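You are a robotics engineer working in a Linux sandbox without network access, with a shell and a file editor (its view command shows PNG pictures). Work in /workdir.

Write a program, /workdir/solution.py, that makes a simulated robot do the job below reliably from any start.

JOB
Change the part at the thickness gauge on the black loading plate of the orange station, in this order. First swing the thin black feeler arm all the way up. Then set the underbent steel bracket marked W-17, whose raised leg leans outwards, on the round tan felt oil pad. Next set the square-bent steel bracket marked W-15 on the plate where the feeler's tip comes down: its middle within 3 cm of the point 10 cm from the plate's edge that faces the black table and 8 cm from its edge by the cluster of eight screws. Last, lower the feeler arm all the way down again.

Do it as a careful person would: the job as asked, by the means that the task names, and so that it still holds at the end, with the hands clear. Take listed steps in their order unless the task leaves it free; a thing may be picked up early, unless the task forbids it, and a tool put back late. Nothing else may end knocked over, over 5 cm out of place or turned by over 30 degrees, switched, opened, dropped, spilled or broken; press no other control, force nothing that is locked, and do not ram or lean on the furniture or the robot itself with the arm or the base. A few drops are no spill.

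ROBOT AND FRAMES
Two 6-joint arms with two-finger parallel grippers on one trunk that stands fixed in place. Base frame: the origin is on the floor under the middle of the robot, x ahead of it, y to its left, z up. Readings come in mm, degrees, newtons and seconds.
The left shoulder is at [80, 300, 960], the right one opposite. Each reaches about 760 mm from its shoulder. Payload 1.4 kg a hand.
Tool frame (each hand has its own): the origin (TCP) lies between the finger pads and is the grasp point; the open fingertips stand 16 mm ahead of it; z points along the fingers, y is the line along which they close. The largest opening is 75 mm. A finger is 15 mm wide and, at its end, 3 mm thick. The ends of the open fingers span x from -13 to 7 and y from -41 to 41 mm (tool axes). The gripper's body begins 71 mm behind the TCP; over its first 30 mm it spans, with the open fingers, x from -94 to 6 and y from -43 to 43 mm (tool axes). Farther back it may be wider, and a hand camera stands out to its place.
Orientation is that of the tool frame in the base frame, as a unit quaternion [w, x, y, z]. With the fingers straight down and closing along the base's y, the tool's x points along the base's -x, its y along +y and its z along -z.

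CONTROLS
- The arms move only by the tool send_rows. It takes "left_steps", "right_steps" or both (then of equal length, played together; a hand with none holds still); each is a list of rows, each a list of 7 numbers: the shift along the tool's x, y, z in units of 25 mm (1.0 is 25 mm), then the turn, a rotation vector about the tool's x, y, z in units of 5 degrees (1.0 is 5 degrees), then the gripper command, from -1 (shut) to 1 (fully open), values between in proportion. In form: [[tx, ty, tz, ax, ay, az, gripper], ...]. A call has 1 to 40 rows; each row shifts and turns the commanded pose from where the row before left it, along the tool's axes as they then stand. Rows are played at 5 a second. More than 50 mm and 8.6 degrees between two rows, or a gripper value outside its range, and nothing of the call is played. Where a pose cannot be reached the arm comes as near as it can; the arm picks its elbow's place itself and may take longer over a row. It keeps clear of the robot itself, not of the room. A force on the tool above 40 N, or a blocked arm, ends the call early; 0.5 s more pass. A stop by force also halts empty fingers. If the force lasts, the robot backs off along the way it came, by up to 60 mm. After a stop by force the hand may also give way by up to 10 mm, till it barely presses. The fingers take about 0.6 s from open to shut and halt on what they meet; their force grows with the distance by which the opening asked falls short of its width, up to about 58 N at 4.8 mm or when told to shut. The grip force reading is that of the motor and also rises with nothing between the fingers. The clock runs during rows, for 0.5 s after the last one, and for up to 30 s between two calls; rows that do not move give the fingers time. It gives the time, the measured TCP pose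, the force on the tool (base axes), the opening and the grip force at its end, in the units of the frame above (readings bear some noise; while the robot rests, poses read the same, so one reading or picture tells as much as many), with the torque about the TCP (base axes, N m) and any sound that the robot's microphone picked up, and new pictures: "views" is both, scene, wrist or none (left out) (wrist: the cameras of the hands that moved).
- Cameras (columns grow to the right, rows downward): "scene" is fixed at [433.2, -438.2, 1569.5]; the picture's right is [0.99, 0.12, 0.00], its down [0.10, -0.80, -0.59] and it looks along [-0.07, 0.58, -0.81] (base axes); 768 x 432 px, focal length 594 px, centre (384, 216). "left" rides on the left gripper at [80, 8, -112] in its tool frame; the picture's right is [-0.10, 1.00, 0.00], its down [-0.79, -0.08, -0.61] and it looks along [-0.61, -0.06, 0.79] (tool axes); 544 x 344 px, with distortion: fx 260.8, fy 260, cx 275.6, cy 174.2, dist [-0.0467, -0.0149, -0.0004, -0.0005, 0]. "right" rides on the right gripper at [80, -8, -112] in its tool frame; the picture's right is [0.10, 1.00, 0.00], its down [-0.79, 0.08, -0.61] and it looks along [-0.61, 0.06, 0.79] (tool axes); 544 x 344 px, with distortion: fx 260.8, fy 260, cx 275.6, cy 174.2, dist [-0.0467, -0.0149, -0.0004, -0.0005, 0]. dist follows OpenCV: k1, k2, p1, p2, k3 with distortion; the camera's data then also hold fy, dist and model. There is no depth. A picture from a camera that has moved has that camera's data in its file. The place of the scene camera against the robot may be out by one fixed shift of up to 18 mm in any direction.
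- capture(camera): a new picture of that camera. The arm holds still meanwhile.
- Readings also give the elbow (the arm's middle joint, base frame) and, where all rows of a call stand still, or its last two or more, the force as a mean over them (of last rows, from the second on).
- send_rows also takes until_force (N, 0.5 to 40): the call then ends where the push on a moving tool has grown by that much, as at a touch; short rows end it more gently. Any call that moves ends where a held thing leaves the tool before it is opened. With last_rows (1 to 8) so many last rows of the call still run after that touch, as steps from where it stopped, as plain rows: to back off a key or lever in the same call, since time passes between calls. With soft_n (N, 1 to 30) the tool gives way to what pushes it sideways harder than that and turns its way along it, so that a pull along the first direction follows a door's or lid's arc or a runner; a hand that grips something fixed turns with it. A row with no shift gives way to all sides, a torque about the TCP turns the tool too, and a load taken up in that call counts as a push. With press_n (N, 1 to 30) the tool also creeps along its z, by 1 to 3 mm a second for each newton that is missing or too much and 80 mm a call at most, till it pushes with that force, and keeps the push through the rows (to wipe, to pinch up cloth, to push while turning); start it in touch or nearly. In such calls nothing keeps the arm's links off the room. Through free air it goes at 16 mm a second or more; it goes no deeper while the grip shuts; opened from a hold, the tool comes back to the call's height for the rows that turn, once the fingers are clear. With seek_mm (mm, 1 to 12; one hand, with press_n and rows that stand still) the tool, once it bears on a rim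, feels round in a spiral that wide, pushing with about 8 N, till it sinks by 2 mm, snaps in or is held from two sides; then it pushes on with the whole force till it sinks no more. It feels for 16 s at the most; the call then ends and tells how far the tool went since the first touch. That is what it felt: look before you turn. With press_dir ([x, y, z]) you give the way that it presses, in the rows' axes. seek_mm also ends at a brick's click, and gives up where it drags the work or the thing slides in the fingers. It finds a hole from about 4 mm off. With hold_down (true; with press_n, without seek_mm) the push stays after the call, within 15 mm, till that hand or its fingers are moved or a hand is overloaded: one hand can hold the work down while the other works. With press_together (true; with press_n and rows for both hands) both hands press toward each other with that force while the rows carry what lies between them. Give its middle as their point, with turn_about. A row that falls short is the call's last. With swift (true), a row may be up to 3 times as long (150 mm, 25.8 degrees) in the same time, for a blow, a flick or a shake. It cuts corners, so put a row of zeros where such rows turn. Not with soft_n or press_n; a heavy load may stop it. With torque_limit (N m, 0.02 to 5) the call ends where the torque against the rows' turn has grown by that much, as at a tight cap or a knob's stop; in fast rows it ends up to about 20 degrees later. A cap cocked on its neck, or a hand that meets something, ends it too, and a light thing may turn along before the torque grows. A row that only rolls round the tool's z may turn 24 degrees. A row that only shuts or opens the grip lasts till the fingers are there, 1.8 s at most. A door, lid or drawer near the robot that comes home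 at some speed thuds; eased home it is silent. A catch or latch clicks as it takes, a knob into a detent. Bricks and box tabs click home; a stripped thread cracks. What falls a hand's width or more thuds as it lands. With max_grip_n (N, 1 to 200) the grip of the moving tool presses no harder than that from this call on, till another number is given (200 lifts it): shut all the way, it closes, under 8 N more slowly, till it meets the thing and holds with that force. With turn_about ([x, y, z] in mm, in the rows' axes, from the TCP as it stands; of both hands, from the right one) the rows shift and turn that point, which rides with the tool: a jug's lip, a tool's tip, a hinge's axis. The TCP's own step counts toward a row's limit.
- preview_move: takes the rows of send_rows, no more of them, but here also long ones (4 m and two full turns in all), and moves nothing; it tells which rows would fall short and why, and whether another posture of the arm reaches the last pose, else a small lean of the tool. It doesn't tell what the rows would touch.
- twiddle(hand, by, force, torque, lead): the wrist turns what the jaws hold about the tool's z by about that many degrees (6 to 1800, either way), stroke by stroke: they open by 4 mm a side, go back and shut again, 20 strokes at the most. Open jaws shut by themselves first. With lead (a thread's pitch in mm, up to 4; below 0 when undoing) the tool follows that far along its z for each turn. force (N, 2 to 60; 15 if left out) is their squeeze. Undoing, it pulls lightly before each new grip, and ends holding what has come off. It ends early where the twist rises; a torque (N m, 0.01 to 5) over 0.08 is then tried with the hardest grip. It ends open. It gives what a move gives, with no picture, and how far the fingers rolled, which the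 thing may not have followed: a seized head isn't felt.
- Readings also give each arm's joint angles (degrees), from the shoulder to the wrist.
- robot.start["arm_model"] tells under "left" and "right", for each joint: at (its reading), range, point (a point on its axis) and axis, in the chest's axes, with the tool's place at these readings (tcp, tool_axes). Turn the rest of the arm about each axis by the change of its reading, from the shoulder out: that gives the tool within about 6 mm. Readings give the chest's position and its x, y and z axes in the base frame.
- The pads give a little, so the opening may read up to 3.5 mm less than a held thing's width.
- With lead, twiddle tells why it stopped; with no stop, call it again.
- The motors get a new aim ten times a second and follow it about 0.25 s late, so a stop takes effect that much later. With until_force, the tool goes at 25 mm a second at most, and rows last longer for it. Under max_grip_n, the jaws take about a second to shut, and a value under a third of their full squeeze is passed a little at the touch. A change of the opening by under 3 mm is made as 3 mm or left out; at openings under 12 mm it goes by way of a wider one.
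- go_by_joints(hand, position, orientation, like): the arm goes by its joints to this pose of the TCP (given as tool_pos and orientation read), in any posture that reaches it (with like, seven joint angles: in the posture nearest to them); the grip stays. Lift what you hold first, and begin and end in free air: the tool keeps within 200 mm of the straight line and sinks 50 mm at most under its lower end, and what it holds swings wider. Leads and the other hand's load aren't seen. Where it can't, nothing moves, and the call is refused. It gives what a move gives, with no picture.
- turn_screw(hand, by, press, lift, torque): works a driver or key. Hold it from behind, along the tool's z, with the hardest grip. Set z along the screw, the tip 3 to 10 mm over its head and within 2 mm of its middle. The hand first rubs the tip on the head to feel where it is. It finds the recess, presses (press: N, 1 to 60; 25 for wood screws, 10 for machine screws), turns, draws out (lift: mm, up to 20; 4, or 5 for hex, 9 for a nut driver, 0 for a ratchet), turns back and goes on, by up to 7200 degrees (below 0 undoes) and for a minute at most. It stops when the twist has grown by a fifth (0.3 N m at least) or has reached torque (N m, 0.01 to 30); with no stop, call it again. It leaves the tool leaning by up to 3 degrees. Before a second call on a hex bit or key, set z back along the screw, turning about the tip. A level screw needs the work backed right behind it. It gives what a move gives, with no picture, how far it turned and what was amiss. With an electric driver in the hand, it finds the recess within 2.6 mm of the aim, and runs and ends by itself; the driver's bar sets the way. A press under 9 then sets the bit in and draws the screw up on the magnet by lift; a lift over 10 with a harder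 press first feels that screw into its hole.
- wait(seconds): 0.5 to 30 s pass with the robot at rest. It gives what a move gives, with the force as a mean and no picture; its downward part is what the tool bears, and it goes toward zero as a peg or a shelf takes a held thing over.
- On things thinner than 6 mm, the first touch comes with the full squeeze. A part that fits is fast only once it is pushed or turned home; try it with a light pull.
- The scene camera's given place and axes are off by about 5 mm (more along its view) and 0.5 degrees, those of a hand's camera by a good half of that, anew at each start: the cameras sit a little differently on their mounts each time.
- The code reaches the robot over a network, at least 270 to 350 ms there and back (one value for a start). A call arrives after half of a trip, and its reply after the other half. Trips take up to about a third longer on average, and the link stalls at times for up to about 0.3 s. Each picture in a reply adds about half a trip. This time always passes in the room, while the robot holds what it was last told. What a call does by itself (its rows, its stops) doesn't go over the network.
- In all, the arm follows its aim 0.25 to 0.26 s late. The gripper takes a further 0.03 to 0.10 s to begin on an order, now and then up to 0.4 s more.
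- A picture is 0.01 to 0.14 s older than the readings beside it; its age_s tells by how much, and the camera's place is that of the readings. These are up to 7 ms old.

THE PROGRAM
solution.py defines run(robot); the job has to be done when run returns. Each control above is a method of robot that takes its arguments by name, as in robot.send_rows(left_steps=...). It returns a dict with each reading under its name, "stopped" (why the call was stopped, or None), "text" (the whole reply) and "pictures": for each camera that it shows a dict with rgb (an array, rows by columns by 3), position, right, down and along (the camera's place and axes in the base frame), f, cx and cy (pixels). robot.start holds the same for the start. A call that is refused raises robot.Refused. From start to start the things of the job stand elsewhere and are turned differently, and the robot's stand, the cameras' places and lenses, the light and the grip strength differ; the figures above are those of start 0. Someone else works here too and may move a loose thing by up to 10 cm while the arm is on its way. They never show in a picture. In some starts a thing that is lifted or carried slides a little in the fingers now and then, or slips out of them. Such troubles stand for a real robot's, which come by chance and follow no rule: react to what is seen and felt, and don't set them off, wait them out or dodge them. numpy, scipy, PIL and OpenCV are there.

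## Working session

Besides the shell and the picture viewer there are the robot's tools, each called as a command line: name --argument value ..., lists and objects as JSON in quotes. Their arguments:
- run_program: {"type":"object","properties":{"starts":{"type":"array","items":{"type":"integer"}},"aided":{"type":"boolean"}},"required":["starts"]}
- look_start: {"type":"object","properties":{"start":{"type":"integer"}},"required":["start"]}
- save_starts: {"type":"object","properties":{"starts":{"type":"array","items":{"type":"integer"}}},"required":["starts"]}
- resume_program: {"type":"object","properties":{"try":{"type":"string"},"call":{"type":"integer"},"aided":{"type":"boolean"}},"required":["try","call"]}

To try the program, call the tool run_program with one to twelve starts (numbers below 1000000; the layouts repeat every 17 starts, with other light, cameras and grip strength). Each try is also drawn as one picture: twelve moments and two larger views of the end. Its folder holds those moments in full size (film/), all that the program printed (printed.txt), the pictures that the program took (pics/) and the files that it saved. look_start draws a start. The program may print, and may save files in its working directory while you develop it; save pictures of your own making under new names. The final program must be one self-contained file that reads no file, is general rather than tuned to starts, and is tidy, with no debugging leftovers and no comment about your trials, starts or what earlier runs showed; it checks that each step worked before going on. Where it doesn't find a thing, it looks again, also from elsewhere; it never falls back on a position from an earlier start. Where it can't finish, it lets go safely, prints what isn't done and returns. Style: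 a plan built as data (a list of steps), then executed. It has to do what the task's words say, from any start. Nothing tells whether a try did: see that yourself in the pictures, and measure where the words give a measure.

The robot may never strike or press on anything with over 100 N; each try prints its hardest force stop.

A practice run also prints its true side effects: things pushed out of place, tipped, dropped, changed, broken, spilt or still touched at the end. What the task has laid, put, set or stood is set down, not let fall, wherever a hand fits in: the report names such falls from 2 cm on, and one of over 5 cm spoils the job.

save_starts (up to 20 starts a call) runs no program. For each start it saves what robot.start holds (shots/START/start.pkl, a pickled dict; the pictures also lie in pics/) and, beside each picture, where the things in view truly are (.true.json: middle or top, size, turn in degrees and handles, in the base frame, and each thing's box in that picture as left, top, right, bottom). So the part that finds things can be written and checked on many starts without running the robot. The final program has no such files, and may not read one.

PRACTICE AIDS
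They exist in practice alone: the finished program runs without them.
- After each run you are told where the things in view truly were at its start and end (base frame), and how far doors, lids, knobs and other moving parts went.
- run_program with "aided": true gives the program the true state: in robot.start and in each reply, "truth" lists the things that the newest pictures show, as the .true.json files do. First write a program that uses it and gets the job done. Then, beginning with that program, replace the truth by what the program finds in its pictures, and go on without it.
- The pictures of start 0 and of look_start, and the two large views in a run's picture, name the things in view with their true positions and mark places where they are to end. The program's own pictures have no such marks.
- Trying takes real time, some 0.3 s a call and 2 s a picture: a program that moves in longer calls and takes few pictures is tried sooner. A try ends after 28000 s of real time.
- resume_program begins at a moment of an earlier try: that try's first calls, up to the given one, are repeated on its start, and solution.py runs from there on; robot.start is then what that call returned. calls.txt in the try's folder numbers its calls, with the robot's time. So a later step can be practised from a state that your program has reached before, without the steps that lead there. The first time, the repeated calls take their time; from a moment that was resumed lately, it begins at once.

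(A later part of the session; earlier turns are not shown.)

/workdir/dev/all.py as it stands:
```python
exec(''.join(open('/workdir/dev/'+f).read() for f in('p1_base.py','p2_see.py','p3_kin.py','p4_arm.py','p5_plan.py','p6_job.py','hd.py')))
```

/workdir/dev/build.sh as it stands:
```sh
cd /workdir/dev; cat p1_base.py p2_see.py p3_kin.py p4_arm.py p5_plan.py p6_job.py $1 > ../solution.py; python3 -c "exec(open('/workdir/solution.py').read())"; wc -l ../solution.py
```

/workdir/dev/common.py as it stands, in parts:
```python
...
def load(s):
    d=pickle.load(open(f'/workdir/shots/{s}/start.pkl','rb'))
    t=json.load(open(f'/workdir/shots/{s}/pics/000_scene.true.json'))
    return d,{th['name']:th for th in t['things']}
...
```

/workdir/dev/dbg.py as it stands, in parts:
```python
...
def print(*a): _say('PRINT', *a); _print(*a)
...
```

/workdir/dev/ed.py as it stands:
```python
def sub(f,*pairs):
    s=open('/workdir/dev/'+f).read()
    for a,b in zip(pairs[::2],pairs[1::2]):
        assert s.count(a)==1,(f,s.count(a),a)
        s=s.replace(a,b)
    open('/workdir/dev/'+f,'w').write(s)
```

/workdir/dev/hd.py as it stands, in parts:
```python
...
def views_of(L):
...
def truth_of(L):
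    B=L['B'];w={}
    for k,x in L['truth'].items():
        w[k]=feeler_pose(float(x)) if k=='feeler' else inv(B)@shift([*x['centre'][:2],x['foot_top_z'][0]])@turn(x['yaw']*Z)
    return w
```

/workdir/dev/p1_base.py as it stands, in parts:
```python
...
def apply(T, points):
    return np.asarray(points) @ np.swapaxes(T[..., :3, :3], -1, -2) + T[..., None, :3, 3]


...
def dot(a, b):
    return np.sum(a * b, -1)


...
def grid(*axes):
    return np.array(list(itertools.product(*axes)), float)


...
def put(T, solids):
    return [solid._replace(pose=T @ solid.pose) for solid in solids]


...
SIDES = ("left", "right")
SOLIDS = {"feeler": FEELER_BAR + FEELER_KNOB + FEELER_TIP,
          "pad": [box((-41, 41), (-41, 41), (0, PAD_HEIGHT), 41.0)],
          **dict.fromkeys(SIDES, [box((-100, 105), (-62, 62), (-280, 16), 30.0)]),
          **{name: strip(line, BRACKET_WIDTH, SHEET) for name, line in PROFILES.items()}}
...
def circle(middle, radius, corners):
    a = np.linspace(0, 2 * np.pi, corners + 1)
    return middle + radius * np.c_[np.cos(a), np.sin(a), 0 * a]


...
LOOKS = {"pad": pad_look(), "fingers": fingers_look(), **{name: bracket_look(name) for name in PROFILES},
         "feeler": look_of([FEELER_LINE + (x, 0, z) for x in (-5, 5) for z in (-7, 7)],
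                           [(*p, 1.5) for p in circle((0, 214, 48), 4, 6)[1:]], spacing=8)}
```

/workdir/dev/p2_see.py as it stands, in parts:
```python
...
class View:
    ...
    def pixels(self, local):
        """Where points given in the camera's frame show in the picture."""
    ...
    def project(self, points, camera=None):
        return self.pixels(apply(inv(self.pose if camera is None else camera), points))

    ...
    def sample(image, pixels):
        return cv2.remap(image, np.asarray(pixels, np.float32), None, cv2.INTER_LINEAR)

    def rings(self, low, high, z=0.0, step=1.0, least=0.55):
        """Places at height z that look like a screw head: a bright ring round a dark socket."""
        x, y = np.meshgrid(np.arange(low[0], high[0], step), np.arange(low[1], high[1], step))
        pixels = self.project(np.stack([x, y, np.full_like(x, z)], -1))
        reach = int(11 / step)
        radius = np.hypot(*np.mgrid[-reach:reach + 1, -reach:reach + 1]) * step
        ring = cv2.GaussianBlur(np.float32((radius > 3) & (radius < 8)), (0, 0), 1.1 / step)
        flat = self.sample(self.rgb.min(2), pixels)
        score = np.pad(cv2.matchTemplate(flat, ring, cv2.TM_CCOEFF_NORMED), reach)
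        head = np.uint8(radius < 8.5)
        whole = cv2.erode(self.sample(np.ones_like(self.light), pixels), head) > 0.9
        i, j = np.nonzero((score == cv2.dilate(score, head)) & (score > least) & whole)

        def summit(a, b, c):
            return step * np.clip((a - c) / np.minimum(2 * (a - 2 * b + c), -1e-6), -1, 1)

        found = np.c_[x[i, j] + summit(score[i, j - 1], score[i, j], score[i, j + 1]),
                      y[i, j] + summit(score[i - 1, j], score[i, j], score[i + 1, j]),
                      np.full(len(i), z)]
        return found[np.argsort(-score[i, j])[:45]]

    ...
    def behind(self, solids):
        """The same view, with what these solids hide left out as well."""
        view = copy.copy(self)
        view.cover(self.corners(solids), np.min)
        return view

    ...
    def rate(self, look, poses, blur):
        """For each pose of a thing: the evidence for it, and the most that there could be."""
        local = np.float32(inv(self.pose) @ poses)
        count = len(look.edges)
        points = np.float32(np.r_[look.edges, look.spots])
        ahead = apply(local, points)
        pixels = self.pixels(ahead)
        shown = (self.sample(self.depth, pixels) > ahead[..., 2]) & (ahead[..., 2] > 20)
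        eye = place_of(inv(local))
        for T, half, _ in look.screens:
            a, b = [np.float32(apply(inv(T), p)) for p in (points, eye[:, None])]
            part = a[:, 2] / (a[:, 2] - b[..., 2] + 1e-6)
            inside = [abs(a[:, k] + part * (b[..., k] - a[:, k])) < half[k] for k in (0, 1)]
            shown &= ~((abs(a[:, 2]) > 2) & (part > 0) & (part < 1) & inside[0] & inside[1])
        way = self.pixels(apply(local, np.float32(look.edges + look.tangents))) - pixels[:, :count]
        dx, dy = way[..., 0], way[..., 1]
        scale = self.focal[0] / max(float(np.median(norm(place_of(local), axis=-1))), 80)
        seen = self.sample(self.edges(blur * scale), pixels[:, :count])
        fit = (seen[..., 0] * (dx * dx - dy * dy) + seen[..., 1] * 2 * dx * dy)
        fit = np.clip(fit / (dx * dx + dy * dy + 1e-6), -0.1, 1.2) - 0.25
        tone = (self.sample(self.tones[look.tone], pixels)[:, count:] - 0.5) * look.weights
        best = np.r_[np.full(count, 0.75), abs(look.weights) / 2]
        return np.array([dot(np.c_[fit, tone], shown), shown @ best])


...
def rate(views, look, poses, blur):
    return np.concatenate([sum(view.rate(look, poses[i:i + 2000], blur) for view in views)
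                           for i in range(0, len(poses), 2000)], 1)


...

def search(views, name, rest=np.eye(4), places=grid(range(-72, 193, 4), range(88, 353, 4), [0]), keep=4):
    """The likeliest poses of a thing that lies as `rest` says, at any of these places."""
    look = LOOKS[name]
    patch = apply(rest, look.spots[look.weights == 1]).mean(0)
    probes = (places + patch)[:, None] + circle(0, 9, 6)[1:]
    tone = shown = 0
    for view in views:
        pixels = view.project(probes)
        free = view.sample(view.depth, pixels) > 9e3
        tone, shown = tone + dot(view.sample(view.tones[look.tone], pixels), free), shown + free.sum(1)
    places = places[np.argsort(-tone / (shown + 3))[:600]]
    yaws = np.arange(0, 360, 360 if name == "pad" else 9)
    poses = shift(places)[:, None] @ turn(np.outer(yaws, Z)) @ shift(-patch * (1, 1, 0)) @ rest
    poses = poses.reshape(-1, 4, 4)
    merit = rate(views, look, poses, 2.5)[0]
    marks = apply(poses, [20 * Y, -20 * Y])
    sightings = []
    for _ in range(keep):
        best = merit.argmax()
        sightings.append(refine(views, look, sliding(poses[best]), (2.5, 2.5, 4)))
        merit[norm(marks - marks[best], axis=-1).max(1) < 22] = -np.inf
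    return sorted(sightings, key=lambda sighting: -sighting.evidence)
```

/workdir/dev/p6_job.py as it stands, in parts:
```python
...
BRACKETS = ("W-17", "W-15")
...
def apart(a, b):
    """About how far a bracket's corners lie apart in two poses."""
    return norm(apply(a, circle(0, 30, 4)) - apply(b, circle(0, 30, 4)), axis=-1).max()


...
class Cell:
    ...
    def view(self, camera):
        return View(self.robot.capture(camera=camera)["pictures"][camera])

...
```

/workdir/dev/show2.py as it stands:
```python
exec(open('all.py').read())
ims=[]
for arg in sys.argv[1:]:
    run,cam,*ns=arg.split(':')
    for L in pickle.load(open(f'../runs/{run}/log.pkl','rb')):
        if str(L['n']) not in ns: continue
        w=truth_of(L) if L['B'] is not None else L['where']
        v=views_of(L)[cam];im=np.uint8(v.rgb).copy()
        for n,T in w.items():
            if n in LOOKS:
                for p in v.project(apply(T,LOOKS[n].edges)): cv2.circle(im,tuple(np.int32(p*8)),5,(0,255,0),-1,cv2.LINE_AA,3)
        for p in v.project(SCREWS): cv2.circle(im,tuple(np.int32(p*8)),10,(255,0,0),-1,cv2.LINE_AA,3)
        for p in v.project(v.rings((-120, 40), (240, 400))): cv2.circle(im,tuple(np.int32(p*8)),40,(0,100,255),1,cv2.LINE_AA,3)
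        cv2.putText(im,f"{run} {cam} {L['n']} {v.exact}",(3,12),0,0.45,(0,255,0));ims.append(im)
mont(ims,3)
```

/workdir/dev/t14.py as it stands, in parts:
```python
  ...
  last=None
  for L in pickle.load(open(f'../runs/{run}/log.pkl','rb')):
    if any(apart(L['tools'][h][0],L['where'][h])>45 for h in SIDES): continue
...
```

```bash
cd /workdir/dev && cat > t15.py <<'EOF'
exec(open('all.py').read())
places=grid(range(-72, 193, 4), range(88, 353, 4), [0])
for run in sys.argv[1:]:
  last=None;out=[]
  for L in pickle.load(open(f'../runs/{run}/log.pkl','rb')):
    if any(apart(L['tools'][h][0],L['where'][h])>45 for h in SIDES): continue
    w=truth_of(L);key=str([np.round(T[:3,3]/15) for T in w.values()])
    if key==last: continue
    last=key
    views=[v.behind(put(w['feeler'],SOLIDS['feeler'])) for v in views_of(L).values()]
    for n in BRACKETS:
        if w[n][2,3]>5: continue
        look=LOOKS[n];patch=look.spots[look.weights==1].mean(0);tp=apply(w[n],[patch])[0]
        near=norm((places-tp)[:,:2],axis=1)<3.5;r=[]
        for rad,cnt,prior in((9,6,0),(9,6,.6),(15,10,.6),(17,12,.6)):
            probes=(places+patch*Z)[:,None]+circle(0,rad,cnt)[1:];tone=shown=0
            for v in views:
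                loc=apply(inv(v.pose),probes);px=v.pixels(loc);free=v.sample(v.depth,px)>loc[...,2]
                tone,shown=tone+dot(v.sample(v.tones['steel'],px),free),shown+free.sum(1)
            sc=(tone+3*prior)/(shown+3);r.append(int((sc>sc[near].max()).sum()))
        out.append(f'{n[2:]}:{r}')
  print(run,*out)
EOF
python3 t15.py 004_start10 004_start1 003_start8 004_start14 004_start7; grep -n "probes = " p2_see.py
```

```text
004_start10 17:[99, 63, 12, 5] 15:[452, 470, 268, 162]
004_start1 17:[0, 0, 0, 0] 15:[169, 179, 94, 79] 17:[0, 0, 0, 0] 15:[179, 189, 108, 98] 17:[0, 0, 0, 0] 15:[173, 180, 104, 91] 15:[98, 104, 40, 33] 15:[132, 144, 53, 53] 15:[165, 171, 101, 73] 15:[98, 107, 75, 69] 15:[491, 500, 417, 345] 15:[864, 829, 704, 538]
003_start8 17:[0, 0, 0, 0] 15:[0, 0, 0, 0] 17:[0, 0, 0, 0] 15:[158, 144, 62, 45] 15:[70, 64, 31, 21] 15:[0, 0, 20, 20]
004_start14 17:[0, 0, 0, 0] 15:[0, 0, 0, 0] 17:[152, 129, 38, 19] 15:[0, 0, 0, 0] 17:[0, 0, 0, 0] 15:[0, 0, 0, 0] 15:[0, 0, 0, 0] 15:[170, 191, 108, 101] 15:[44, 53, 31, 28] 15:[51, 54, 32, 30]
004_start7 17:[66, 62, 32, 21] 15:[476, 496, 239, 162] 17:[0, 0, 0, 0] 15:[466, 478, 253, 161] 15:[471, 480, 254, 169] 15:[90, 72, 47, 41] 15:[64, 47, 87, 67]
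233:    probes = (places + patch)[:, None] + circle(0, 9, 6)[1:]
```

```bash
cd /workdir/dev && python3 - <<'EOF'
from ed import sub
sub('p2_see.py',
'''places=grid(range(-72, 193, 4), range(88, 353, 4), [0]), keep=4):''','''places=grid(range(-70, 191, 5), range(90, 351, 5), [0]), keep=5):''',
'''    probes = (places + patch)[:, None] + circle(0, 9, 6)[1:]
''','''    probes = places[:, None] + circle(patch * Z, 17, 12)[1:]
''',
'''        pixels = view.project(probes)
        free = view.sample(view.depth, pixels) > 9e3
''','''        pixels, free = view.sight(apply(inv(view.pose), probes))
''',
'''    places = places[np.argsort(-tone / (shown + 3))[:600]]
    yaws = np.arange(0, 360, 360 if name == "pad" else 9)''','''    places = places[np.argsort(-(tone + 2) / (shown + 3))[:1100]]
    yaws = np.arange(0, 360, 360 if name == "pad" else 10)''',
"merit = rate(views, look, poses, 2.5)[0]","merit = rate(views, look, poses, 2.8)[0]",
'''        pixels = self.pixels(ahead)
        shown = (self.sample(self.depth, pixels) > ahead[..., 2]) & (ahead[..., 2] > 20)
''','',
'''        ahead = apply(local, points)
''','''        pixels, shown = self.sight(apply(local, points))
''',
'''    def rings(self''','''    def sight(self, local):
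        """The pixels of points in the camera's frame, and whether nothing known hides them."""
        pixels = self.pixels(local)
        return pixels, (self.sample(self.depth, pixels) > local[..., 2]) & (local[..., 2] > 20)

    def rings(self''')
EOF
(time python3 t14.py 004_start10 004_start1 > /tmp/a.txt &  python3 t14.py 004_start14 004_start7 > /tmp/b.txt; wait; cat /tmp/a.txt /tmp/b.txt | cut -d'|' -f1,2,5,6) 2>&1 | grep -v "^$\|user\|sys"; bash build.sh dbg.py; python3 off.py 10 16 14 1 3 | cut -c1-170
```

```text
real	1m19.728s
004_start10 | 11 | W-17 3.8 e61 q0.35 f27/0.20@54 | W-15 4.6 e72 q0.42 f68/0.39@5
004_start1 | 11 | W-17 0.8 e125 q0.56 f73/0.33@84 | W-15 0.6 e84 q0.42 f42/0.25@51
004_start1 | 21 | W-17 1.2 e114 q0.51 f68/0.30@84 | W-15 0.6 e80 q0.40 f42/0.25@51
004_start1 | 37 | W-17 1.4 e117 q0.52 f69/0.31@84 | W-15 0.6 e82 q0.41 f42/0.25@51
004_start1 | 65 | W-17 1.5 e124 q0.55 f69/0.32@84 | W-15 0.9 e81 q0.40 f42/0.25@51
004_start1 | 81 | W-17 1.6 e128 q0.57 f71/0.33@85 | W-15 0.8 e79 q0.39 f42/0.25@51
004_start1 | 97 | W-17 1.6 e125 q0.56 f68/0.31@85 | W-15 1.3 e72 q0.35 f32/0.18@62
004_start1 | 116 | W-17 1.4 e128 q0.57 f70/0.32@85 | W-15 0.8 e75 q0.37 f31/0.18@50
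004_start1 | 132 | W-17 1.5 e123 q0.55 f68/0.31@85 | W-15 1.0 e70 q0.35 f29/0.17@50
004_start1 | 164 | W-17 1.3 e125 q0.55 f69/0.32@84 | W-15 1.2 e82 q0.43 f27/0.13@63
004_start1 | 180 | W-17 1.4 e129 q0.57 f69/0.32@85 | W-15 2.5 e61 q0.40 f0/0.00@0
004_start14 | 11 | W-17 1.0 e101 q0.47 f54/0.25@85 | W-15 1.1 e97 q0.45 f43/0.23@63
004_start14 | 26 | W-17 0.4 e98 q0.48 f50/0.24@85 | W-15 1.3 e97 q0.45 f42/0.23@63
004_start14 | 36 | W-17 2.0 e102 q0.48 f48/0.23@84 | W-15 1.0 e98 q0.45 f43/0.23@63
004_start14 | 65 | W-17 2.1 e69 q0.32 f31/0.14@83 | W-15 1.2 e98 q0.47 f41/0.22@63
004_start14 | 87 | W-17 2.0 e70 q0.32 f26/0.12@83 | W-15 3.6 e72 q0.43 f16/0.08@217
004_start14 | 117 | W-17 2.1 e73 q0.34 f26/0.12@83 | W-15 1.5 e95 q0.46 f33/0.17@62
004_start14 | 132 | W-17 2.0 e74 q0.34 f26/0.12@83 | W-15 1.3 e86 q0.50 f36/0.22@62
004_start7 | 11 | W-17 1.4 e110 q0.52 f72/0.33@85 | W-15 1.0 e69 q0.35 f-6/-0.03@191
004_start7 | 26 | W-17 1.3 e112 q0.52 f72/0.33@85 | W-15 0.9 e79 q0.40 f-9/-0.06@186
004_start7 | 53 | W-17 0.7 e96 q0.43 f42/0.20@83 | W-15 0.8 e79 q0.40 f32/0.15@62
004_start7 | 86 | W-17 0.8 e94 q0.43 f41/0.19@83 | W-15 1.6 e94 q0.48 f37/0.20@62
004_start7 | 101 | W-17 0.8 e94 q0.42 f38/0.18@83 | W-15 1.0 e88 q0.51 f38/0.24@62
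1285 ../solution.py
10 [ 230.  328. 1047.] [  9. -30.  97.  90.   0.  -1.] [ 228.   68. 1075.] [66.  9. 63. 72. -4.  5.] W-17 [ 38. 200.] 1 W-15 [145. 168.] -5 pad [145. 308.] -103
  up   l risk 0.40 hold 0.24 open 36 tilt 63 skew [ 0.  0. -0.] at [  2. 153.  24.] q [-16.  30. 122. -25.  40.  27.] goal [  0. -23.] 0 0.7s
  W17  l risk 0.30 hold 0.11 open 32 tilt 49 skew [0. 0. 8.] at [-3. 34. 32.] q [-19.  28. 115.  25.  47.  56.] goal [141. 312.] 45 3.0s
  W15  l risk 0.84 hold 0.06 open 40 tilt 34 skew [ -2.   0. -19.] at [-5. 24. 30.] q [ 16.  23. 101.  31.  24. -45.] goal [ 17. 204.] -60 8.8s
  down l risk 0.47 hold 0.35 open 36 tilt 33 skew [ 0.  0. -0.] at [  2. 153.  24.] q [-11.  49.  45.  73.  30.  26.] goal [0. 1.] 0 9.1s
16 [ 225.  309. 1047.] [  4. -31.  98.  91.  -1.   3.] [ 228.   18. 1075.] [63. -1. 74. 72. -1.  2.] W-17 [ 42. 239.] 171 W-15 [104. 126.] 28 pad [145. 296.] -171
  up   l risk 0.46 hold 0.34 open 36 tilt 71 skew [-0.  0. -0.] at [  3. 173.  29.] q [-28.  36. 119. -27.  59.  32.] goal [  0. -23.] 0 0.4s
  W17  l risk 0.52 hold 0.18 open 40 tilt 59 skew [  7.   0. -23.] at [18. 29. 25.] q [-23.  42.  83.  71.  58. -76.] goal [142. 292.] 150 2.8s
  W15  l risk 0.57 hold 0.04 open 32 tilt 24 skew [0. 0. 7.] at [ 4. 24. 30.] q [ 11.  35.  79.  56. -22.  63.] goal [ 14. 216.] -10 9.3s
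  down l risk 0.40 hold 0.34 open 36 tilt 10 skew [-0.  0.  0.] at [  0. 173.  28.] q [-5. 55. 22. 93.  1. -5.] goal [0. 1.] 0 9.7s
14 [ 287.  158. 1065.] [-32. -16.  88.  79.  -2.   3.] [ 315. -183. 1064.] [ 21. -12.  85.  80.  12. -21.] W-17 [ 18. 300.] -143 W-15 [143. 137.] -75 pad [154. 266.] 0
  up   r risk 0.14 hold 0.11 open 36 tilt 41 skew [-0. -0. -0.] at [  1. 173.  29.] q [ 30.  33.  93.  18. -22.  76.] goal [  0. -23.] 0 0.2s
  W17  l risk 1.03 hold 0.14 open 32 tilt 54 skew [ 6.  0. 15.] at [-14.  31.  27.] q [-19.  57.  50.  70. -54.  50.] goal [159. 267.] -75 1.7s
  W15  r risk 1.81 hold 0.78 open 75 tilt 47 skew [ 0. -4. -0.] at [-2. 18. 24.] q [ 28.  70.  27.  37.   9. -14.] goal [ 20. 206.] -50 5.2s
  down r risk 0.19 hold 0.16 open 36 tilt 26 skew [ 0. -0. -0.] at [  1. 173.  29.] q [ 9. 48. 42. 72. 20. 74.] goal [0. 1.] 0 5.2s
1 [ 319.  192. 1064.] [-20. -13.  85.  78.  -7.  13.] [ 350. -148. 1064.] [ 25.  -3.  77.  78.  10. -17.] W-17 [ 33. 273.] 151 W-15 [127. 173.] -92 pad [153. 292.] 103
  up   r risk 0.17 hold 0.13 open 36 tilt 46 skew [-0. -0.  0.] at [  0. 174.  30.] q [23. 40. 89.  6.  6. 74.] goal [  0. -23.] 0 0.2s
  W17  r risk 0.63 hold 0.12 open 32 tilt 59 skew [-1. -0.  7.] at [ 3. 30. 26.] q [ 30.  41.  94. -13.  16.  33.] goal [152. 287.] 165 1.6s
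  W15  l risk 0.71 hold 0.33 open 32 tilt 50 skew [12.  0.  0.] at [-27.  24.  30.] q [-18.  51.  64.  17. -14.  28.] goal [ 20. 206.] -50 4.6s
  down r risk 0.27 hold 0.24 open 36 tilt 38 skew [ 0. -0.  0.] at [  1. 173.  29.] q [11. 45. 54. 48. 20. 89.] goal [0. 1.] 0 4.8s
3 [ 285.  158. 1064.] [-32. -17.  88.  78.  -2.   3.] [ 315. -183. 1064.] [ 21. -12.  85.  80.  12. -21.] W-17 [ 18. 298.] 43 W-15 [124. 151.] -92 pad [152. 243.] 171
  up   r risk 0.14 hold 0.11 open 36 tilt 41 skew [-0. -0. -0.] at [  1. 173.  29.] q [ 30.  33.  94.  17. -22.  76.] goal [  0. -23.] 0 0.2s
  W17  l risk 0.62 hold 0.10 open 24 tilt 58 skew [ 2.  0. -2.] at [ 3. 30. 26.] q [-31.  23. 125. -19. -32.  64.] goal [147. 241.] 105 2.5s
  W15  l risk 0.69 hold 0.32 open 32 tilt 40 skew [18.  0.  3.] at [-18.  24.  30.] q [-29.  60.  42.  39.   5.  23.] goal [ 20. 212.] -20 4.6s
  down r risk 0.19 hold 0.16 open 36 tilt 26 skew [ 0. -0. -0.] at [  1. 173.  29.] q [ 9. 48. 42. 72. 20. 74.] goal [0. 1.] 0 4.7s
```

run_program --starts '[10,16,31,3,0,2]' --aided true

```text
start 10: the program ran to its end; ended at 188 s after 96 calls; force stops 0; side effects: none; picture: runs/005_start10/film.png
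truly, at the start (base frame, mm): thickness feeler arm middle [516.0, 308.0, 808.0], turned to -0.0 degrees (shut 0.0, open 40.0); underbent steel bracket middle [430.0, 346.0, 817.0], turned 91.0 degrees; felt oil pad middle [322.0, 453.0, 809.0], turned -13.0 degrees; steel angle bracket middle [462.0, 453.0, 820.0], turned 85.0 degrees; thickness feeler spot top [390.0, 325.0, 800.0], turned 90.0 degrees
truly, at the end (base frame, mm): thickness feeler arm middle [516.0, 308.0, 808.0], turned to -0.0 degrees (shut 0.0, open 40.0); underbent steel bracket middle [430.0, 346.0, 817.0], turned 91.0 degrees; felt oil pad middle [322.0, 453.0, 809.0], turned -13.0 degrees; steel angle bracket middle [462.0, 453.0, 820.0], turned 85.0 degrees; thickness feeler spot top [390.0, 325.0, 800.0], turned 90.0 degrees
truly, parts that move: thickness feeler arm turns from 0 (shut) to 40 (open) degrees: -0 at the start, -0 to -0 on the way, -0 at the end
Step: swing the feeler arm all the way up
Trouble: the fingers did not get hold of the feeler
Step: swing the feeler arm all the way up
Trouble: the fingers did not get hold of the feeler
Step: swing the feeler arm all the way up
Trouble: the fingers did not get hold of the feeler
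Step: swing the feeler arm all the way up
Trouble: the fingers did not get hold of the feeler
Step: swing the feeler arm all the way up
Trouble: the fingers did not get hold of the feeler
Not done: swing the feeler arm all the way up; set W-17 on the oil pad; set W-15 under the feeler; lower the feeler arm all the way

start 16: the program ran to its end; ended at 174 s after 87 calls; force stops 0; side effects: none; picture: runs/005_start16/film.png
truly, at the start (base frame, mm): thickness feeler arm middle [516.0, 258.0, 808.0], turned to -0.0 degrees (shut 0.0, open 40.0); underbent steel bracket middle [391.0, 300.0, 817.0], turned -99.0 degrees; felt oil pad middle [334.0, 403.0, 809.0], turned -81.0 degrees; steel angle bracket middle [504.0, 362.0, 820.0], turned 118.0 degrees; thickness feeler spot top [390.0, 275.0, 800.0], turned 90.0 degrees
truly, at the end (base frame, mm): thickness feeler arm middle [516.0, 258.0, 808.0], turned to -0.0 degrees (shut 0.0, open 40.0); underbent steel bracket middle [391.0, 300.0, 817.0], turned -99.0 degrees; felt oil pad middle [334.0, 403.0, 809.0], turned -81.0 degrees; steel angle bracket middle [439.0, 380.0, 820.0], turned 102.0 degrees; thickness feeler spot top [390.0, 275.0, 800.0], turned 90.0 degrees
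truly, parts that move: thickness feeler arm turns from 0 (shut) to 40 (open) degrees: -0 at the start, -0 to -0 on the way, -0 at the end
Step: swing the feeler arm all the way up
Trouble: the fingers did not get hold of the feeler
Step: swing the feeler arm all the way up
Trouble: the fingers did not get hold of the feeler
Step: swing the feeler arm all the way up
Trouble: the fingers did not get hold of the feeler
Step: swing the feeler arm all the way up
Trouble: the fingers did not get hold of the feeler
Step: swing the feeler arm all the way up
Trouble: the fingers did not get hold of the feeler
Not done: swing the feeler arm all the way up; set W-17 on the oil pad; set W-15 under the feeler; lower the feeler arm all the way

start 31: the program ran to its end; ended at 242 s after 134 calls; force stops 0; side effects: none; picture: runs/005_start31/film.png
truly, at the start (base frame, mm): thickness feeler arm middle [547.0, -112.0, 808.0], turned to -0.0 degrees (shut 0.0, open 40.0); underbent steel bracket middle [429.0, 33.0, 817.0], turned -98.0 degrees; felt oil pad middle [549.0, 105.0, 809.0], turned 45.0 degrees; steel angle bracket middle [632.0, 6.0, 820.0], turned -30.0 degrees; thickness feeler spot top [470.0, -11.0, 800.0], turned 45.0 degrees; thin steel cover plate middle [732.0, -378.0, 761.0], turned 41.0 degrees; third sensor pin middle [508.0, -652.0, 767.0], slid to -0.0 (shut 0.0, open 0.0); wide jaw gripper middle [158.0, 627.0, 735.0], turned 45.0 degrees
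truly, at the end (base frame, mm): thickness feeler arm middle [548.0, -112.0, 810.0], turned to 0.5 degrees (shut 0.0, open 40.0); underbent steel bracket middle [547.0, 105.0, 836.0], turned 60.0 degrees; felt oil pad middle [549.0, 105.0, 809.0], turned 45.0 degrees; steel angle bracket middle [497.0, -31.0, 820.0], turned -14.0 degrees; thickness feeler spot top [470.0, -11.0, 800.0], turned 45.0 degrees
truly, parts that move: thickness feeler arm turns from 0 (shut) to 40 (open) degrees: -0 at the start, -0 to 39.8 on the way, 0.5 at the end; third sensor pin slides from 0 (shut) to 0 (open) mm: -0 at the start, -0 to -0 on the way, -0 at the end
Step: swing the feeler arm all the way up
Step: set W-17 on the oil pad
Step: set W-17 on the oil pad
Step: set W-15 under the feeler
Step: lower the feeler arm all the way
The job is done.

start 3: the program ran to its end; ended at 248 s after 130 calls; force stops 0; side effects: none; picture: runs/005_start3/film.png
truly, at the start (base frame, mm): thickness feeler arm middle [547.0, -112.0, 808.0], turned to -0.0 degrees (shut 0.0, open 40.0); underbent steel bracket middle [430.0, 31.0, 817.0], turned 88.0 degrees; felt oil pad middle [564.0, 87.0, 809.0], turned -144.0 degrees; steel angle bracket middle [609.0, 2.0, 820.0], turned -47.0 degrees; thickness feeler spot top [470.0, -11.0, 800.0], turned 45.0 degrees; thin steel cover plate middle [732.0, -378.0, 761.0], turned 41.0 degrees; third sensor pin middle [508.0, -652.0, 767.0], slid to -0.0 (shut 0.0, open 0.0); wide jaw gripper middle [158.0, 627.0, 735.0], turned 45.0 degrees
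truly, at the end (base frame, mm): thickness feeler arm middle [548.0, -112.0, 810.0], turned to 0.5 degrees (shut 0.0, open 40.0); underbent steel bracket middle [561.0, 80.0, 836.0], turned 165.0 degrees; felt oil pad middle [564.0, 87.0, 809.0], turned -144.0 degrees; steel angle bracket middle [497.0, -32.0, 820.0], turned -5.0 degrees; thickness feeler spot top [470.0, -11.0, 800.0], turned 45.0 degrees
truly, parts that move: thickness feeler arm turns from 0 (shut) to 40 (open) degrees: -0 at the start, -0 to 40 on the way, 0.5 at the end; third sensor pin slides from 0 (shut) to 0 (open) mm: -0 at the start, -0 to -0 on the way, -0 at the end
Step: swing the feeler arm all the way up
Step: set W-17 on the oil pad
Step: set W-15 under the feeler
Trouble: W-15 cannot be brought to its place
Step: set W-15 under the feeler
Trouble: something on the plate has been moved
Step: set W-15 under the feeler
Step: lower the feeler arm all the way
The job is done.

start 0: the program ran to its end; ended at 184 s after 97 calls; force stops 0; side effects: none; picture: runs/005_start0/film.png
truly, at the start (base frame, mm): thickness feeler arm middle [547.0, -112.0, 808.0], turned to -0.0 degrees (shut 0.0, open 40.0); underbent steel bracket middle [447.0, 32.0, 817.0], turned -178.0 degrees; felt oil pad middle [529.0, 116.0, 809.0], turned 123.0 degrees; steel angle bracket middle [595.0, -35.0, 820.0], turned 87.0 degrees; thickness feeler spot top [470.0, -11.0, 800.0], turned 45.0 degrees; thin steel cover plate middle [732.0, -378.0, 761.0], turned 41.0 degrees; third sensor pin middle [508.0, -652.0, 767.0], slid to -0.0 (shut 0.0, open 0.0); wide jaw gripper middle [158.0, 627.0, 735.0], turned 45.0 degrees
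truly, at the end (base frame, mm): thickness feeler arm middle [548.0, -112.0, 810.0], turned to 0.5 degrees (shut 0.0, open 40.0); underbent steel bracket middle [529.0, 111.0, 836.0], turned 180.0 degrees; felt oil pad middle [529.0, 116.0, 809.0], turned 123.0 degrees; steel angle bracket middle [495.0, -31.0, 820.0], turned -4.0 degrees; thickness feeler spot top [470.0, -11.0, 800.0], turned 45.0 degrees
truly, parts that move: thickness feeler arm turns from 0 (shut) to 40 (open) degrees: -0 at the start, -0 to 40 on the way, 0.5 at the end; third sensor pin slides from 0 (shut) to 0 (open) mm: -0 at the start, -0 to -0 on the way, -0 at the end
Step: swing the feeler arm all the way up
Step: set W-17 on the oil pad
Step: set W-15 under the feeler
Step: lower the feeler arm all the way
The job is done.

start 2: the program ran to its end; ended at 208 s after 102 calls; force stops 0; side effects: none; picture: runs/005_start2/film.png
truly, at the start (base frame, mm): thickness feeler arm middle [512.0, -76.0, 808.0], turned to -0.0 degrees (shut 0.0, open 40.0); underbent steel bracket middle [501.0, 7.0, 817.0], turned -42.0 degrees; felt oil pad middle [463.0, 132.0, 809.0], turned 128.0 degrees; steel angle bracket middle [576.0, 45.0, 820.0], turned 144.0 degrees; thickness feeler spot top [435.0, 25.0, 800.0], turned 45.0 degrees; thin steel cover plate middle [697.0, -343.0, 761.0], turned 41.0 degrees; third sensor pin middle [473.0, -616.0, 767.0], slid to -0.0 (shut 0.0, open 0.0); degreaser pad middle [815.0, -260.0, 776.0], turned 45.0 degrees; thick steel cover plate middle [795.0, -449.0, 761.0], turned 50.0 degrees
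truly, at the end (base frame, mm): thickness feeler arm middle [512.0, -77.0, 810.0], turned to 0.5 degrees (shut 0.0, open 40.0); underbent steel bracket middle [466.0, 136.0, 836.0], turned -15.0 degrees; felt oil pad middle [463.0, 132.0, 809.0], turned 128.0 degrees; steel angle bracket middle [447.0, 0.0, 820.0], turned 56.0 degrees; thickness feeler spot top [435.0, 25.0, 800.0], turned 45.0 degrees
truly, parts that move: thickness feeler arm turns from 0 (shut) to 40 (open) degrees: -0 at the start, -0 to 40 on the way, 0.5 at the end; third sensor pin slides from 0 (shut) to 0 (open) mm: -0 at the start, -0 to -0 on the way, -0 at the end
Step: swing the feeler arm all the way up
Step: set W-17 on the oil pad
Step: set W-15 under the feeler
Step: lower the feeler arm all the way
The job is done.
```

```bash
cd /workdir/runs; for r in 10 16; do sed -n '/TAKE feeler/,/PRINT Trouble/p' 005_start$r/trace.txt | cut -c1-150 | head -16 | tail -7; done; grep " n3 " 005_start10/trace.txt 005_start16/trace.txt | grep -v w3 | cut -c1-100; cd ../dev; python3 - <<'EOF'
import pickle
for r in ('005_start10','005_start16'): print([L['n'] for L in pickle.load(open(f'../runs/{r}/log.pkl','rb'))])
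EOF
```

```text
    #18 send l n12 t36.1 F[-0.7, -3.0, 4.6] w36.0 g0.0 
    #19 send l n2 t37.4 F[-3.5, -3.7, 6.5] w36.0 g0.0 
    #20 send l n2 t38.6 F[-2.1, -3.3, 4.7] w35.9 g0.1 
    #21 send l n2 t39.9 F[-2.2, -3.4, 5.8] w36.0 g0.1 
  move l to [  2 153  24] miss [-0.6 -2.7  2 ] [-2   0.6 -1 ] q[-15  30 122 -26  38  25] [true -0.0]
    #22 send l n3 t42.2 F[-3.5, -1.3, 5.1] w22.6 g15.9 
PRINT Trouble: the fingers did not get hold of the feeler
    #18 send l n10 t34.6 F[-1.3, -0.4, 2.2] w36.0 g0.0 
  move l to [  3 173  28] miss [ 0.7  1.7 -1.2] [ 0.2 -0.1  0.2] q[-28  38 117 -25  59  36] [true -0.0]
    #19 send l n3 t36.8 F[3.9, -4.5, -0.2] w21.6 g15.8 
PRINT Trouble: the fingers did not get hold of the feeler
TAKE feeler left risk 0.37 open 36 tilt 72 skew [-0  0 -0] at [  3 173  29] cpu 11
    #26 send l n18 t55.8 F[-2.5, 2.6, 0.2] w36.5 g0.0 
  move l to [-15 207  89] miss [ 0.5  2.6 -3.3] [0.8 0.1 0.3] q[-31  17 116  11  53  16] 
005_start10/trace.txt:    #22 send l n3 t42.2 F[-3.5, -1.3, 5.1] w22.6 g15.9 
005_start10/trace.txt:    #39 send l n3 t76.1 F[-5.2, -1.5, 6.6] w23.0 g16.1 
005_start10/trace.txt:    #56 send l n3 t109.8 F[-5.1, -0.8, 7.5] w23.7 g15.9 
005_start10/trace.txt:    #73 send l n3 t143.5 F[-6.0, -0.4, 5.5] w22.4 g15.8 
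005_start10/trace.txt:    #90 send l n3 t177.5 F[-2.2, -0.8, 4.7] w22.9 g15.6 
005_start16/trace.txt:    #19 send l n3 t36.8 F[3.9, -4.5, -0.2] w21.6 g15.8 
005_start16/trace.txt:    #33 send l n3 t66.9 F[0.4, -1.0, 1.9] w21.6 g15.5 
005_start16/trace.txt:    #49 send l n3 t98.7 F[0.2, -1.8, 0.2] w21.6 g15.1 
005_start16/trace.txt:    #65 send l n3 t131.3 F[-0.8, -1.1, 0.7] w21.6 g16.0 
005_start16/trace.txt:    #81 send l n3 t163.3 F[1.0, -2.8, -0.1] w21.6 g15.7 
[11, 17, 28, 34, 45, 51, 62, 68, 79, 85, 96]
[11, 17, 25, 31, 39, 45, 55, 61, 71, 77, 87]
```

View /workdir/runs/005_start16/film.png

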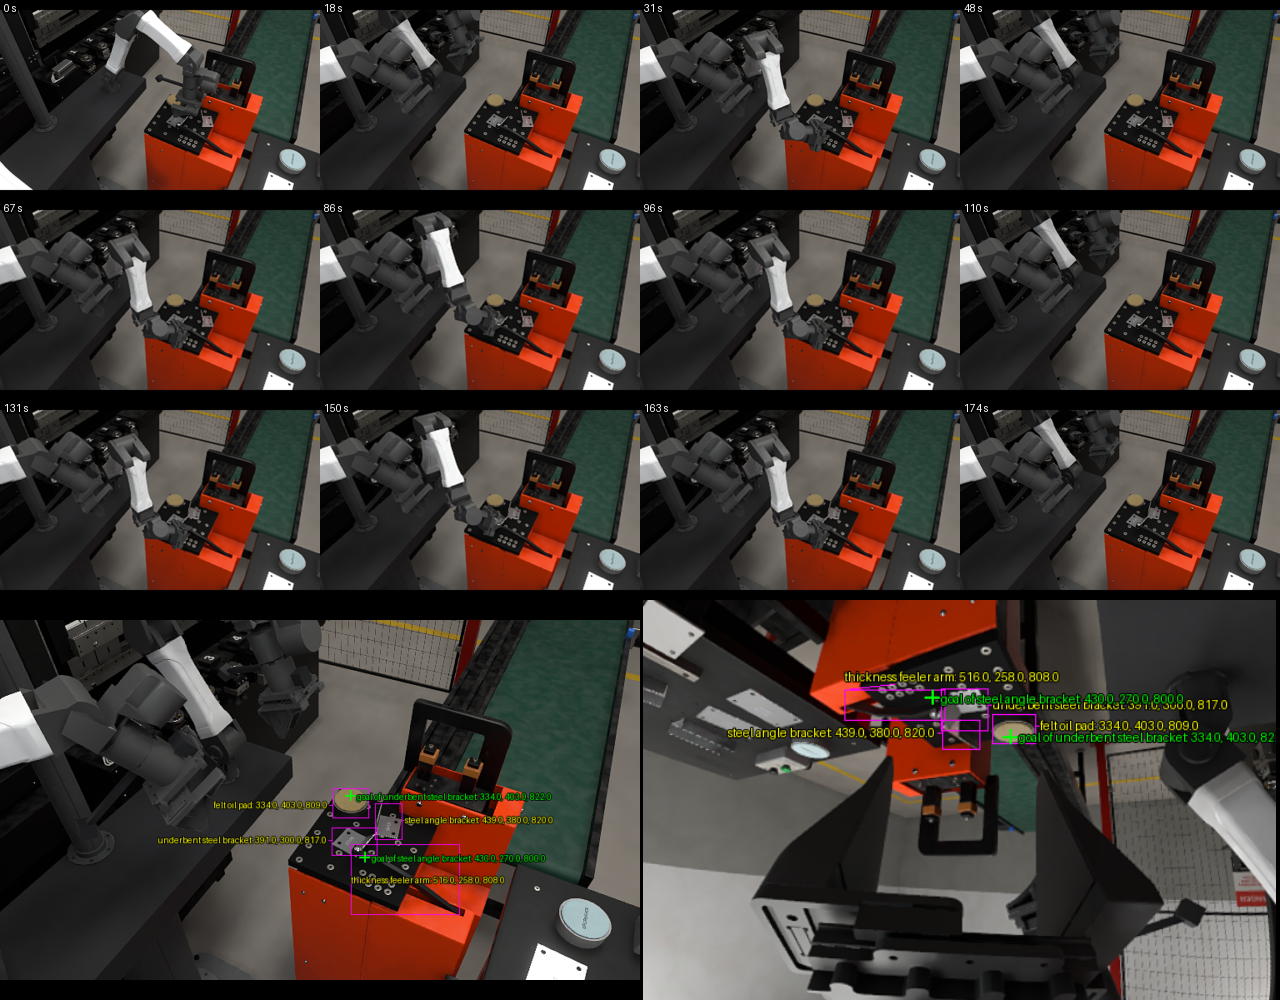

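```bash
cd /workdir/runs && cat > ../dev/tr.sh <<'EOF'
# tr.sh run from to : compact trace between call numbers
awk -v a=$2 -v b=$3 '{ if (match($0,/#[0-9]+/)) n=substr($0,RSTART+1,RLENGTH-1)+0; if (n>=a && n<=b) print }' /workdir/runs/$1/trace.txt | sed -E 's/ +/ /g; s/\[ /[/g; s/ t[0-9]+\.[0-9] F/ F/; s/send //' | cut -c1-${4:-260}
EOF
bash ../dev/tr.sh 005_start31 27 62 | grep -v "fix r"; echo; bash ../dev/tr.sh 005_start3 52 90 | grep -v "fix r"
```

```text
 #27 LOCATE feeler 39.3 q0.42/292 [true 39.7] | pad [155 266 0] y1 t0 q0.76/166 [true [154 266] z0 y0 t0] | W-17 [18 300 0] y-143 t0 q0.50/211 [true [18 300] z0 y-143 t0] | W-15 [143 136 0] y-76 t0 q0.43/204 [true [143 137] z0 y-75 t0] |
PRINT Step: set W-17 on the oil pad
TAKE W-17 left risk 0.14 open 32 tilt 54 skew [6 0 15] at [-14 31 27] cpu 11
 #28 l n16 F[-4.7, 0.3, -0.5] w32.4 g0.1 
 move l to [66 338 108] miss [1 0.9 -1.5] [0.2 0.2 0.2] q[-14 39 63 73 -47 45] 
 #29 fix l n18.4 [-7.2 -1.3 2.3] [-2.6 -1.5 0.2]
 #30 l n8 F[-4.2, 0.4, 0.5] w32.4 g0.0 
 move l to [83 302 70] miss [0.2 0.8 0.5] [0.1 -0.4 0.1] q[-14 62 32 93 -54 58] 
 #31 fix l n17.5 [-7.1 -0.4 -0.6] [-2.7 -1.6 0.3]
 moved False
 #34 l n12 F[1.8, -0.3, 1.2] w32.4 g0.1 
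 move l to [48 284 27] miss [-0.2 -0.5 1.6] [-0.4 -0.5 -0.1] q[-18 62 42 78 -55 51] [true [18 300] z0 y-143 t0]
 #35 l n3 F[-5.3, 1.3, 0.9] w1.4 g50.2 
 #36 l n5 F[0.4, 0.1, -1.9] w1.4 g50.3 
 move l to [44 284 53] miss [-1.9 -0.4 -1.5] [-0.1 0 -0 ] q[-19 60 40 82 -56 51] [true [10 293] z17 y-129 t4]
 #37 fix l n19.3 [-5.5 -0.2 -0.5] [-2.6 -1.3 0.5]
 in hand W-17 [11 294 19] y-128 t4 [true [10 293] z17 y-129 t4] slid [3.8 0.7 2.2] [0.1 5 -3.3] q0.56
 moved False
 #40 l n30 F[-3.5, 1.7, -0.3] w1.4 g49.7 
 move l to [151 306 70] miss [-0.9 1 -2.5] [0.7 0.2 -0.2] q[-25 23 108 -5 26 -55] [true [150 273] z46 y-16 t4]
 #41 only -0.5 screws
 in hand W-17 [149 268 29] y-27 t12 [true [150 273] z46 y-16 t4] slid [-0.5 -0.1 11.2] [3.6 16.4 1.9] q0.88
 moved False
 #44 l n8 F[0.1, 1.2, 1.3] w1.4 g50.1 
 #45 l n2 F[-2.9, 2.1, 0.6] w1.4 g50.0 
 #46 l n2 F[-2.2, 2.0, -0.3] w1.4 g50.2 
 move l to [141 311 73] miss [-0.1 -0.8 -0.2] [1 0.3 0.1] q[-33 27 112 -16 48 -58] [true [150 277] z49 y-4 t14]
 #47 only 0.0 screws
 in hand W-17 [165 270 40] y-17 t6 [true [150 277] z49 y-4 t14] slid [-7.4 -3.1 7.9] [0.4 0.9 5.2] q0.95
 moved False
 #50 l n8 F[0.6, 0.0, 1.7] w1.4 g50.3 
 #51 l n2 F[1.0, 0.5, -0.3] w1.4 g50.0 
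 #52 l n2 F[-2.1, 1.8, -1.1] w1.4 g51.0 
 #53 l n2 F[-0.9, 1.7, -1.9] w1.4 g49.5 
 move l to [131 313 53] miss [-0.1 0.7 -2.7] [1.7 0.3 -0.1] q[-34 30 114 -20 50 -65] [true [141 281] z28 y-1 t12]
 #54 l n3 F[0.3, 0.8, 0.4] w1.4 g50.0 
 move l to [131 313 47] miss [-1.2 4.9 -7.9] [1.8 0.3 -0.2] q[-34 31 114 -21 50 -65] [true [140 284] z17 y-1 t12]
 #55 l n3 F[-0.7, 1.6, 1.5] w22.4 g0.1 
 #56 l n9 F[2.5, -2.1, -1.8] w22.4 g0.0 
 move l to [130 344 90] miss [0.3 -0 0.4] [0.1 -0.2 0.2] q[-34 18 119 -12 50 -64] 
 #57 l n19 F[-1.4, 2.5, -2.6] w22.4 g0.0 
 move l to [4 490 264] miss [-0.1 -0.5 -2.8] [0.5 -0.1 -0.1] q[-31 -13 85 81 -3 4] 
 #58 fix l n23.4 [-11.5 -1.6 8 ] [-3.3 -0.6 0.2]
 #60 LOCATE feeler 39.3 q0.43/261 [true 39.7] | pad [155 265 0] y3 t0 q0.67/98 [true [154 266] z0 y0 t0] | W-17 [142 286 19] y0 t0 q0.38/211 [true [143 284] z19 y2 t0] | W-15 [143 137 0] y-75 t0 q0.43/205 [true [143 137] z0 y-75 t0] |
PRINT Step: set W-17 on the oil pad
TAKE W-17 left risk 0.12 open 24 tilt 51 skew [-3 -0 4] at [-0 32 29] cpu 19
 #61 l n18 F[-0.7, -0.8, 0.8] w22.4 g0.0 
 move l to [122 377 123] miss [-0.6 0.6 -2.6] [0.3 0.2 0.2] q[-36 15 105 29 30 76] 
 #62 fix l n5.9 [-12.6 -0.6 8.5] [-2.8 -0 -0.3]

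 #52 l n6 F[-0.6, 0.3, 0.4] w1.2 g49.7 
 move l to [119 227 52] miss [-1.4 0.5 1.1] [0.3 -0.2 -0 ] q[-39 48 68 21 41 9] [true [146 240] z24 y120 t1]
 #53 l n4 F[-1.2, 0.9, 1.7] w1.2 g50.4 
 move l to [119 227 46] miss [-1.2 0.6 1.8] [0.4 -0.1 -0.3] q[-39 48 69 20 41 9] [true [144 240] z19 y120 t1]
 #54 l n3 F[-0.7, 0.2, 2.6] w22.2 g0.0 
 #55 l n9 F[0.2, 1.4, -2.9] w22.2 g0.2 
 move l to [95 216 97] miss [-0.4 0.5 -3.4] [0.5 -0 -0 ] q[-42 46 60 34 43 6] 
 #56 l n21 F[-0.4, -2.1, -2.0] w22.2 g0.0 
 move l to [53 495 264] miss [-0 -0 0.9] [-0.4 -0.5 0.1] q[-21 -12 83 81 -10 22] 
 #57 fix l n22.3 [-5.8 -1 4.4] [-1.4 1.8 1.2]
 #59 LOCATE feeler 39.3 q0.42/242 [true 39.7] | pad [151 243 0] y-2 t0 q0.56/105 [true [152 243] z0 y171 t0] | W-17 [145 240 19] y120 t0 q0.40/205 [true [145 240] z19 y120 t0] | W-15 [124 151 0] y-92 t0 q0.42/196 [true [124 151] z0 y-92 t0] |
PRINT Step: set W-15 under the feeler
TAKE W-15 left risk 0.36 open 32 tilt 47 skew [16 0 5] at [13 24 25] cpu 19
 #60 l n23 F[-3.9, 2.9, 0.3] w32.4 g0.0 
 move l to [122 182 97] miss [1.2 0.2 0.7] [0 -0 -0.2] q[-29 46 55 33 3 21] 
 #61 fix l n9.5 [3.5 0.6 0.5] [-1.1 1.8 0.7]
 #62 l n6 F[-10.4, 7.2, -0.6] w32.4 g0.0 
 move l to [130 151 79] miss [-0.2 0 0.3] [0.1 0.2 0.1] q[-31 54 45 34 5 21] 
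 #63 only 5.0 screws
 #63 fix l n5.0 [4.6 0.6 0.2] [-1.1 2 0.5]
 moved False
 #66 l n12 F[-6.8, 3.0, 1.3] w32.4 g0.1 
 move l to [146 137 25] miss [0.3 0.3 0.3] [0.1 -0.1 0.2] q[-30 63 40 29 4 22] [true [124 151] z0 y-92 t0]
 #67 l n3 F[-3.3, 1.1, 2.5] w1.6 g50.2 
 #68 l n6 F[2.7, -2.5, -2.1] w1.6 g49.9 
 move l to [148 128 61] miss [0.2 1.8 -3.1] [0.4 0 -0 ] q[-29 61 38 31 3 22] [true [124 143] z16 y-87 t17]
 #69 only 0.0 screws
 in hand W-15 [124 139 50] y-87 t13 [true [124 143] z16 y-87 t17] slid [-19.3 1.3 -7.1] [7.3 13.6 -4.5] q0.66
 moved True
 #71 LOCATE feeler 39.3 q0.41/153 [true 39.7] | pad [151 242 0] y-1 t0 q0.38/56 [true [152 243] z0 y171 t0] | W-17 [139 149 -0] y-177 t14 q0.21/123 [true [145 240] z19 y120 t0] |
PRINT Trouble: W-15 cannot be brought to its place
 #72 l n6 F[-1.9, 0.6, 2.4] w1.6 g49.3 
 move l to [149 130 40] miss [0.5 3.1 -0.6] [0.6 0.2 -0.1] q[-29 62 41 28 3 22] [true [124 146] z0 y-87 t17]
 #73 l n3 F[-5.7, 2.1, -0.7] w32.4 g0.1 
 #74 l n9 F[0.0, 0.4, -1.8] w32.4 g0.1 
 move l to [136 134 94] miss [-0.3 -0.1 -3.8] [0.3 0 0.1] q[-31 58 37 37 4 21] 
 #75 l n25 F[0.1, -0.9, -0.4] w32.4 g0.1 
 move l to [53 495 264] miss [-0.4 0 1.6] [-0.2 -0.7 0.3] q[-21 -13 85 80 -10 22] 
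 #76 fix l n22.4 [-5 -1.2 4.8] [-1.5 1.9 1.1]
 #78 LOCATE feeler 39.3 q0.37/250 [true 39.7] | pad [151 244 0] y0 t0 q0.59/100 [true [152 243] z0 y171 t0] | W-17 [145 240 19] y120 t0 q0.42/205 [true [145 240] z19 y120 t0] | W-15 [124 145 0] y-90 t0 q0.43/200 [true [124 146] z0 y-89 t0] |
PRINT Step: set W-15 under the feeler
TAKE W-15 left risk 0.30 open 32 tilt 40 skew [18 0 3] at [-18 24 30] cpu 27
 #79 l n21 F[-5.4, 3.9, -0.5] w32.4 g0.0 
 move l to [121 214 100] miss [-0.1 1.4 0.3] [0.3 0.3 -0 ] q[-30 45 54 44 7 21] 
 #80 fix l n13.5 [3.2 0.5 0.4] [-1.3 2.1 1 ]
 #81 l n6 F[-5.9, 4.4, -0.4] w32.4 g0.1 
 move l to [130 183 82] miss [-0.8 -0.5 0.7] [0 0.2 0.2] q[-31 54 42 46 9 21] 
 #82 fix l n7.9 [3.4 1.4 0.2] [-1.2 1.8 1.2]
 moved True
PRINT Trouble: something on the plate has been moved
 #85 l n23 F[1.6, 0.0, 0.1] w32.4 g0.1 
 move l to [53 495 264] miss [0.1 0.4 2.6] [-0.2 -0.2 0 ] q[-21 -12 84 81 -10 23] 
 #86 fix l n21.5 [-5.2 -1.2 4.8] [-1.5 1.7 1.2]
 #88 LOCATE feeler 39.3 q0.37/250 [true 39.7] | pad [151 244 0] y5 t0 q0.52/108 [true [152 243] z0 y171 t0] | W-17 [145 240 19] y120 t0 q0.37/207 [true [145 240] z19 y120 t0] | W-15 [36 168 0] y-85 t0 q0.41/210 [true [37 168] z0 y-84 t0] |
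PRINT Step: set W-15 under the feeler
TAKE W-15 left risk 0.04 open 32 tilt 36 skew [-5 0 8] at [-5 24 29] cpu 33
 #89 l n20 F[-2.4, 2.7, 0.1] w32.4 g0.1 
 move l to [57 236 113] miss [-1.1 -0.2 0.4] [-0.2 -0.1 0.1] q[-31 38 61 47 -4 2] 
 #90 fix l n11.7 [2.1 -0.1 2.1] [-0.8 2 1.1]
```

```bash
cd /workdir/dev && python3 show2.py 005_start31:left:39:43:49 005_start3:left:65:70 005_start3:right:70
```

```text
(no output)
```

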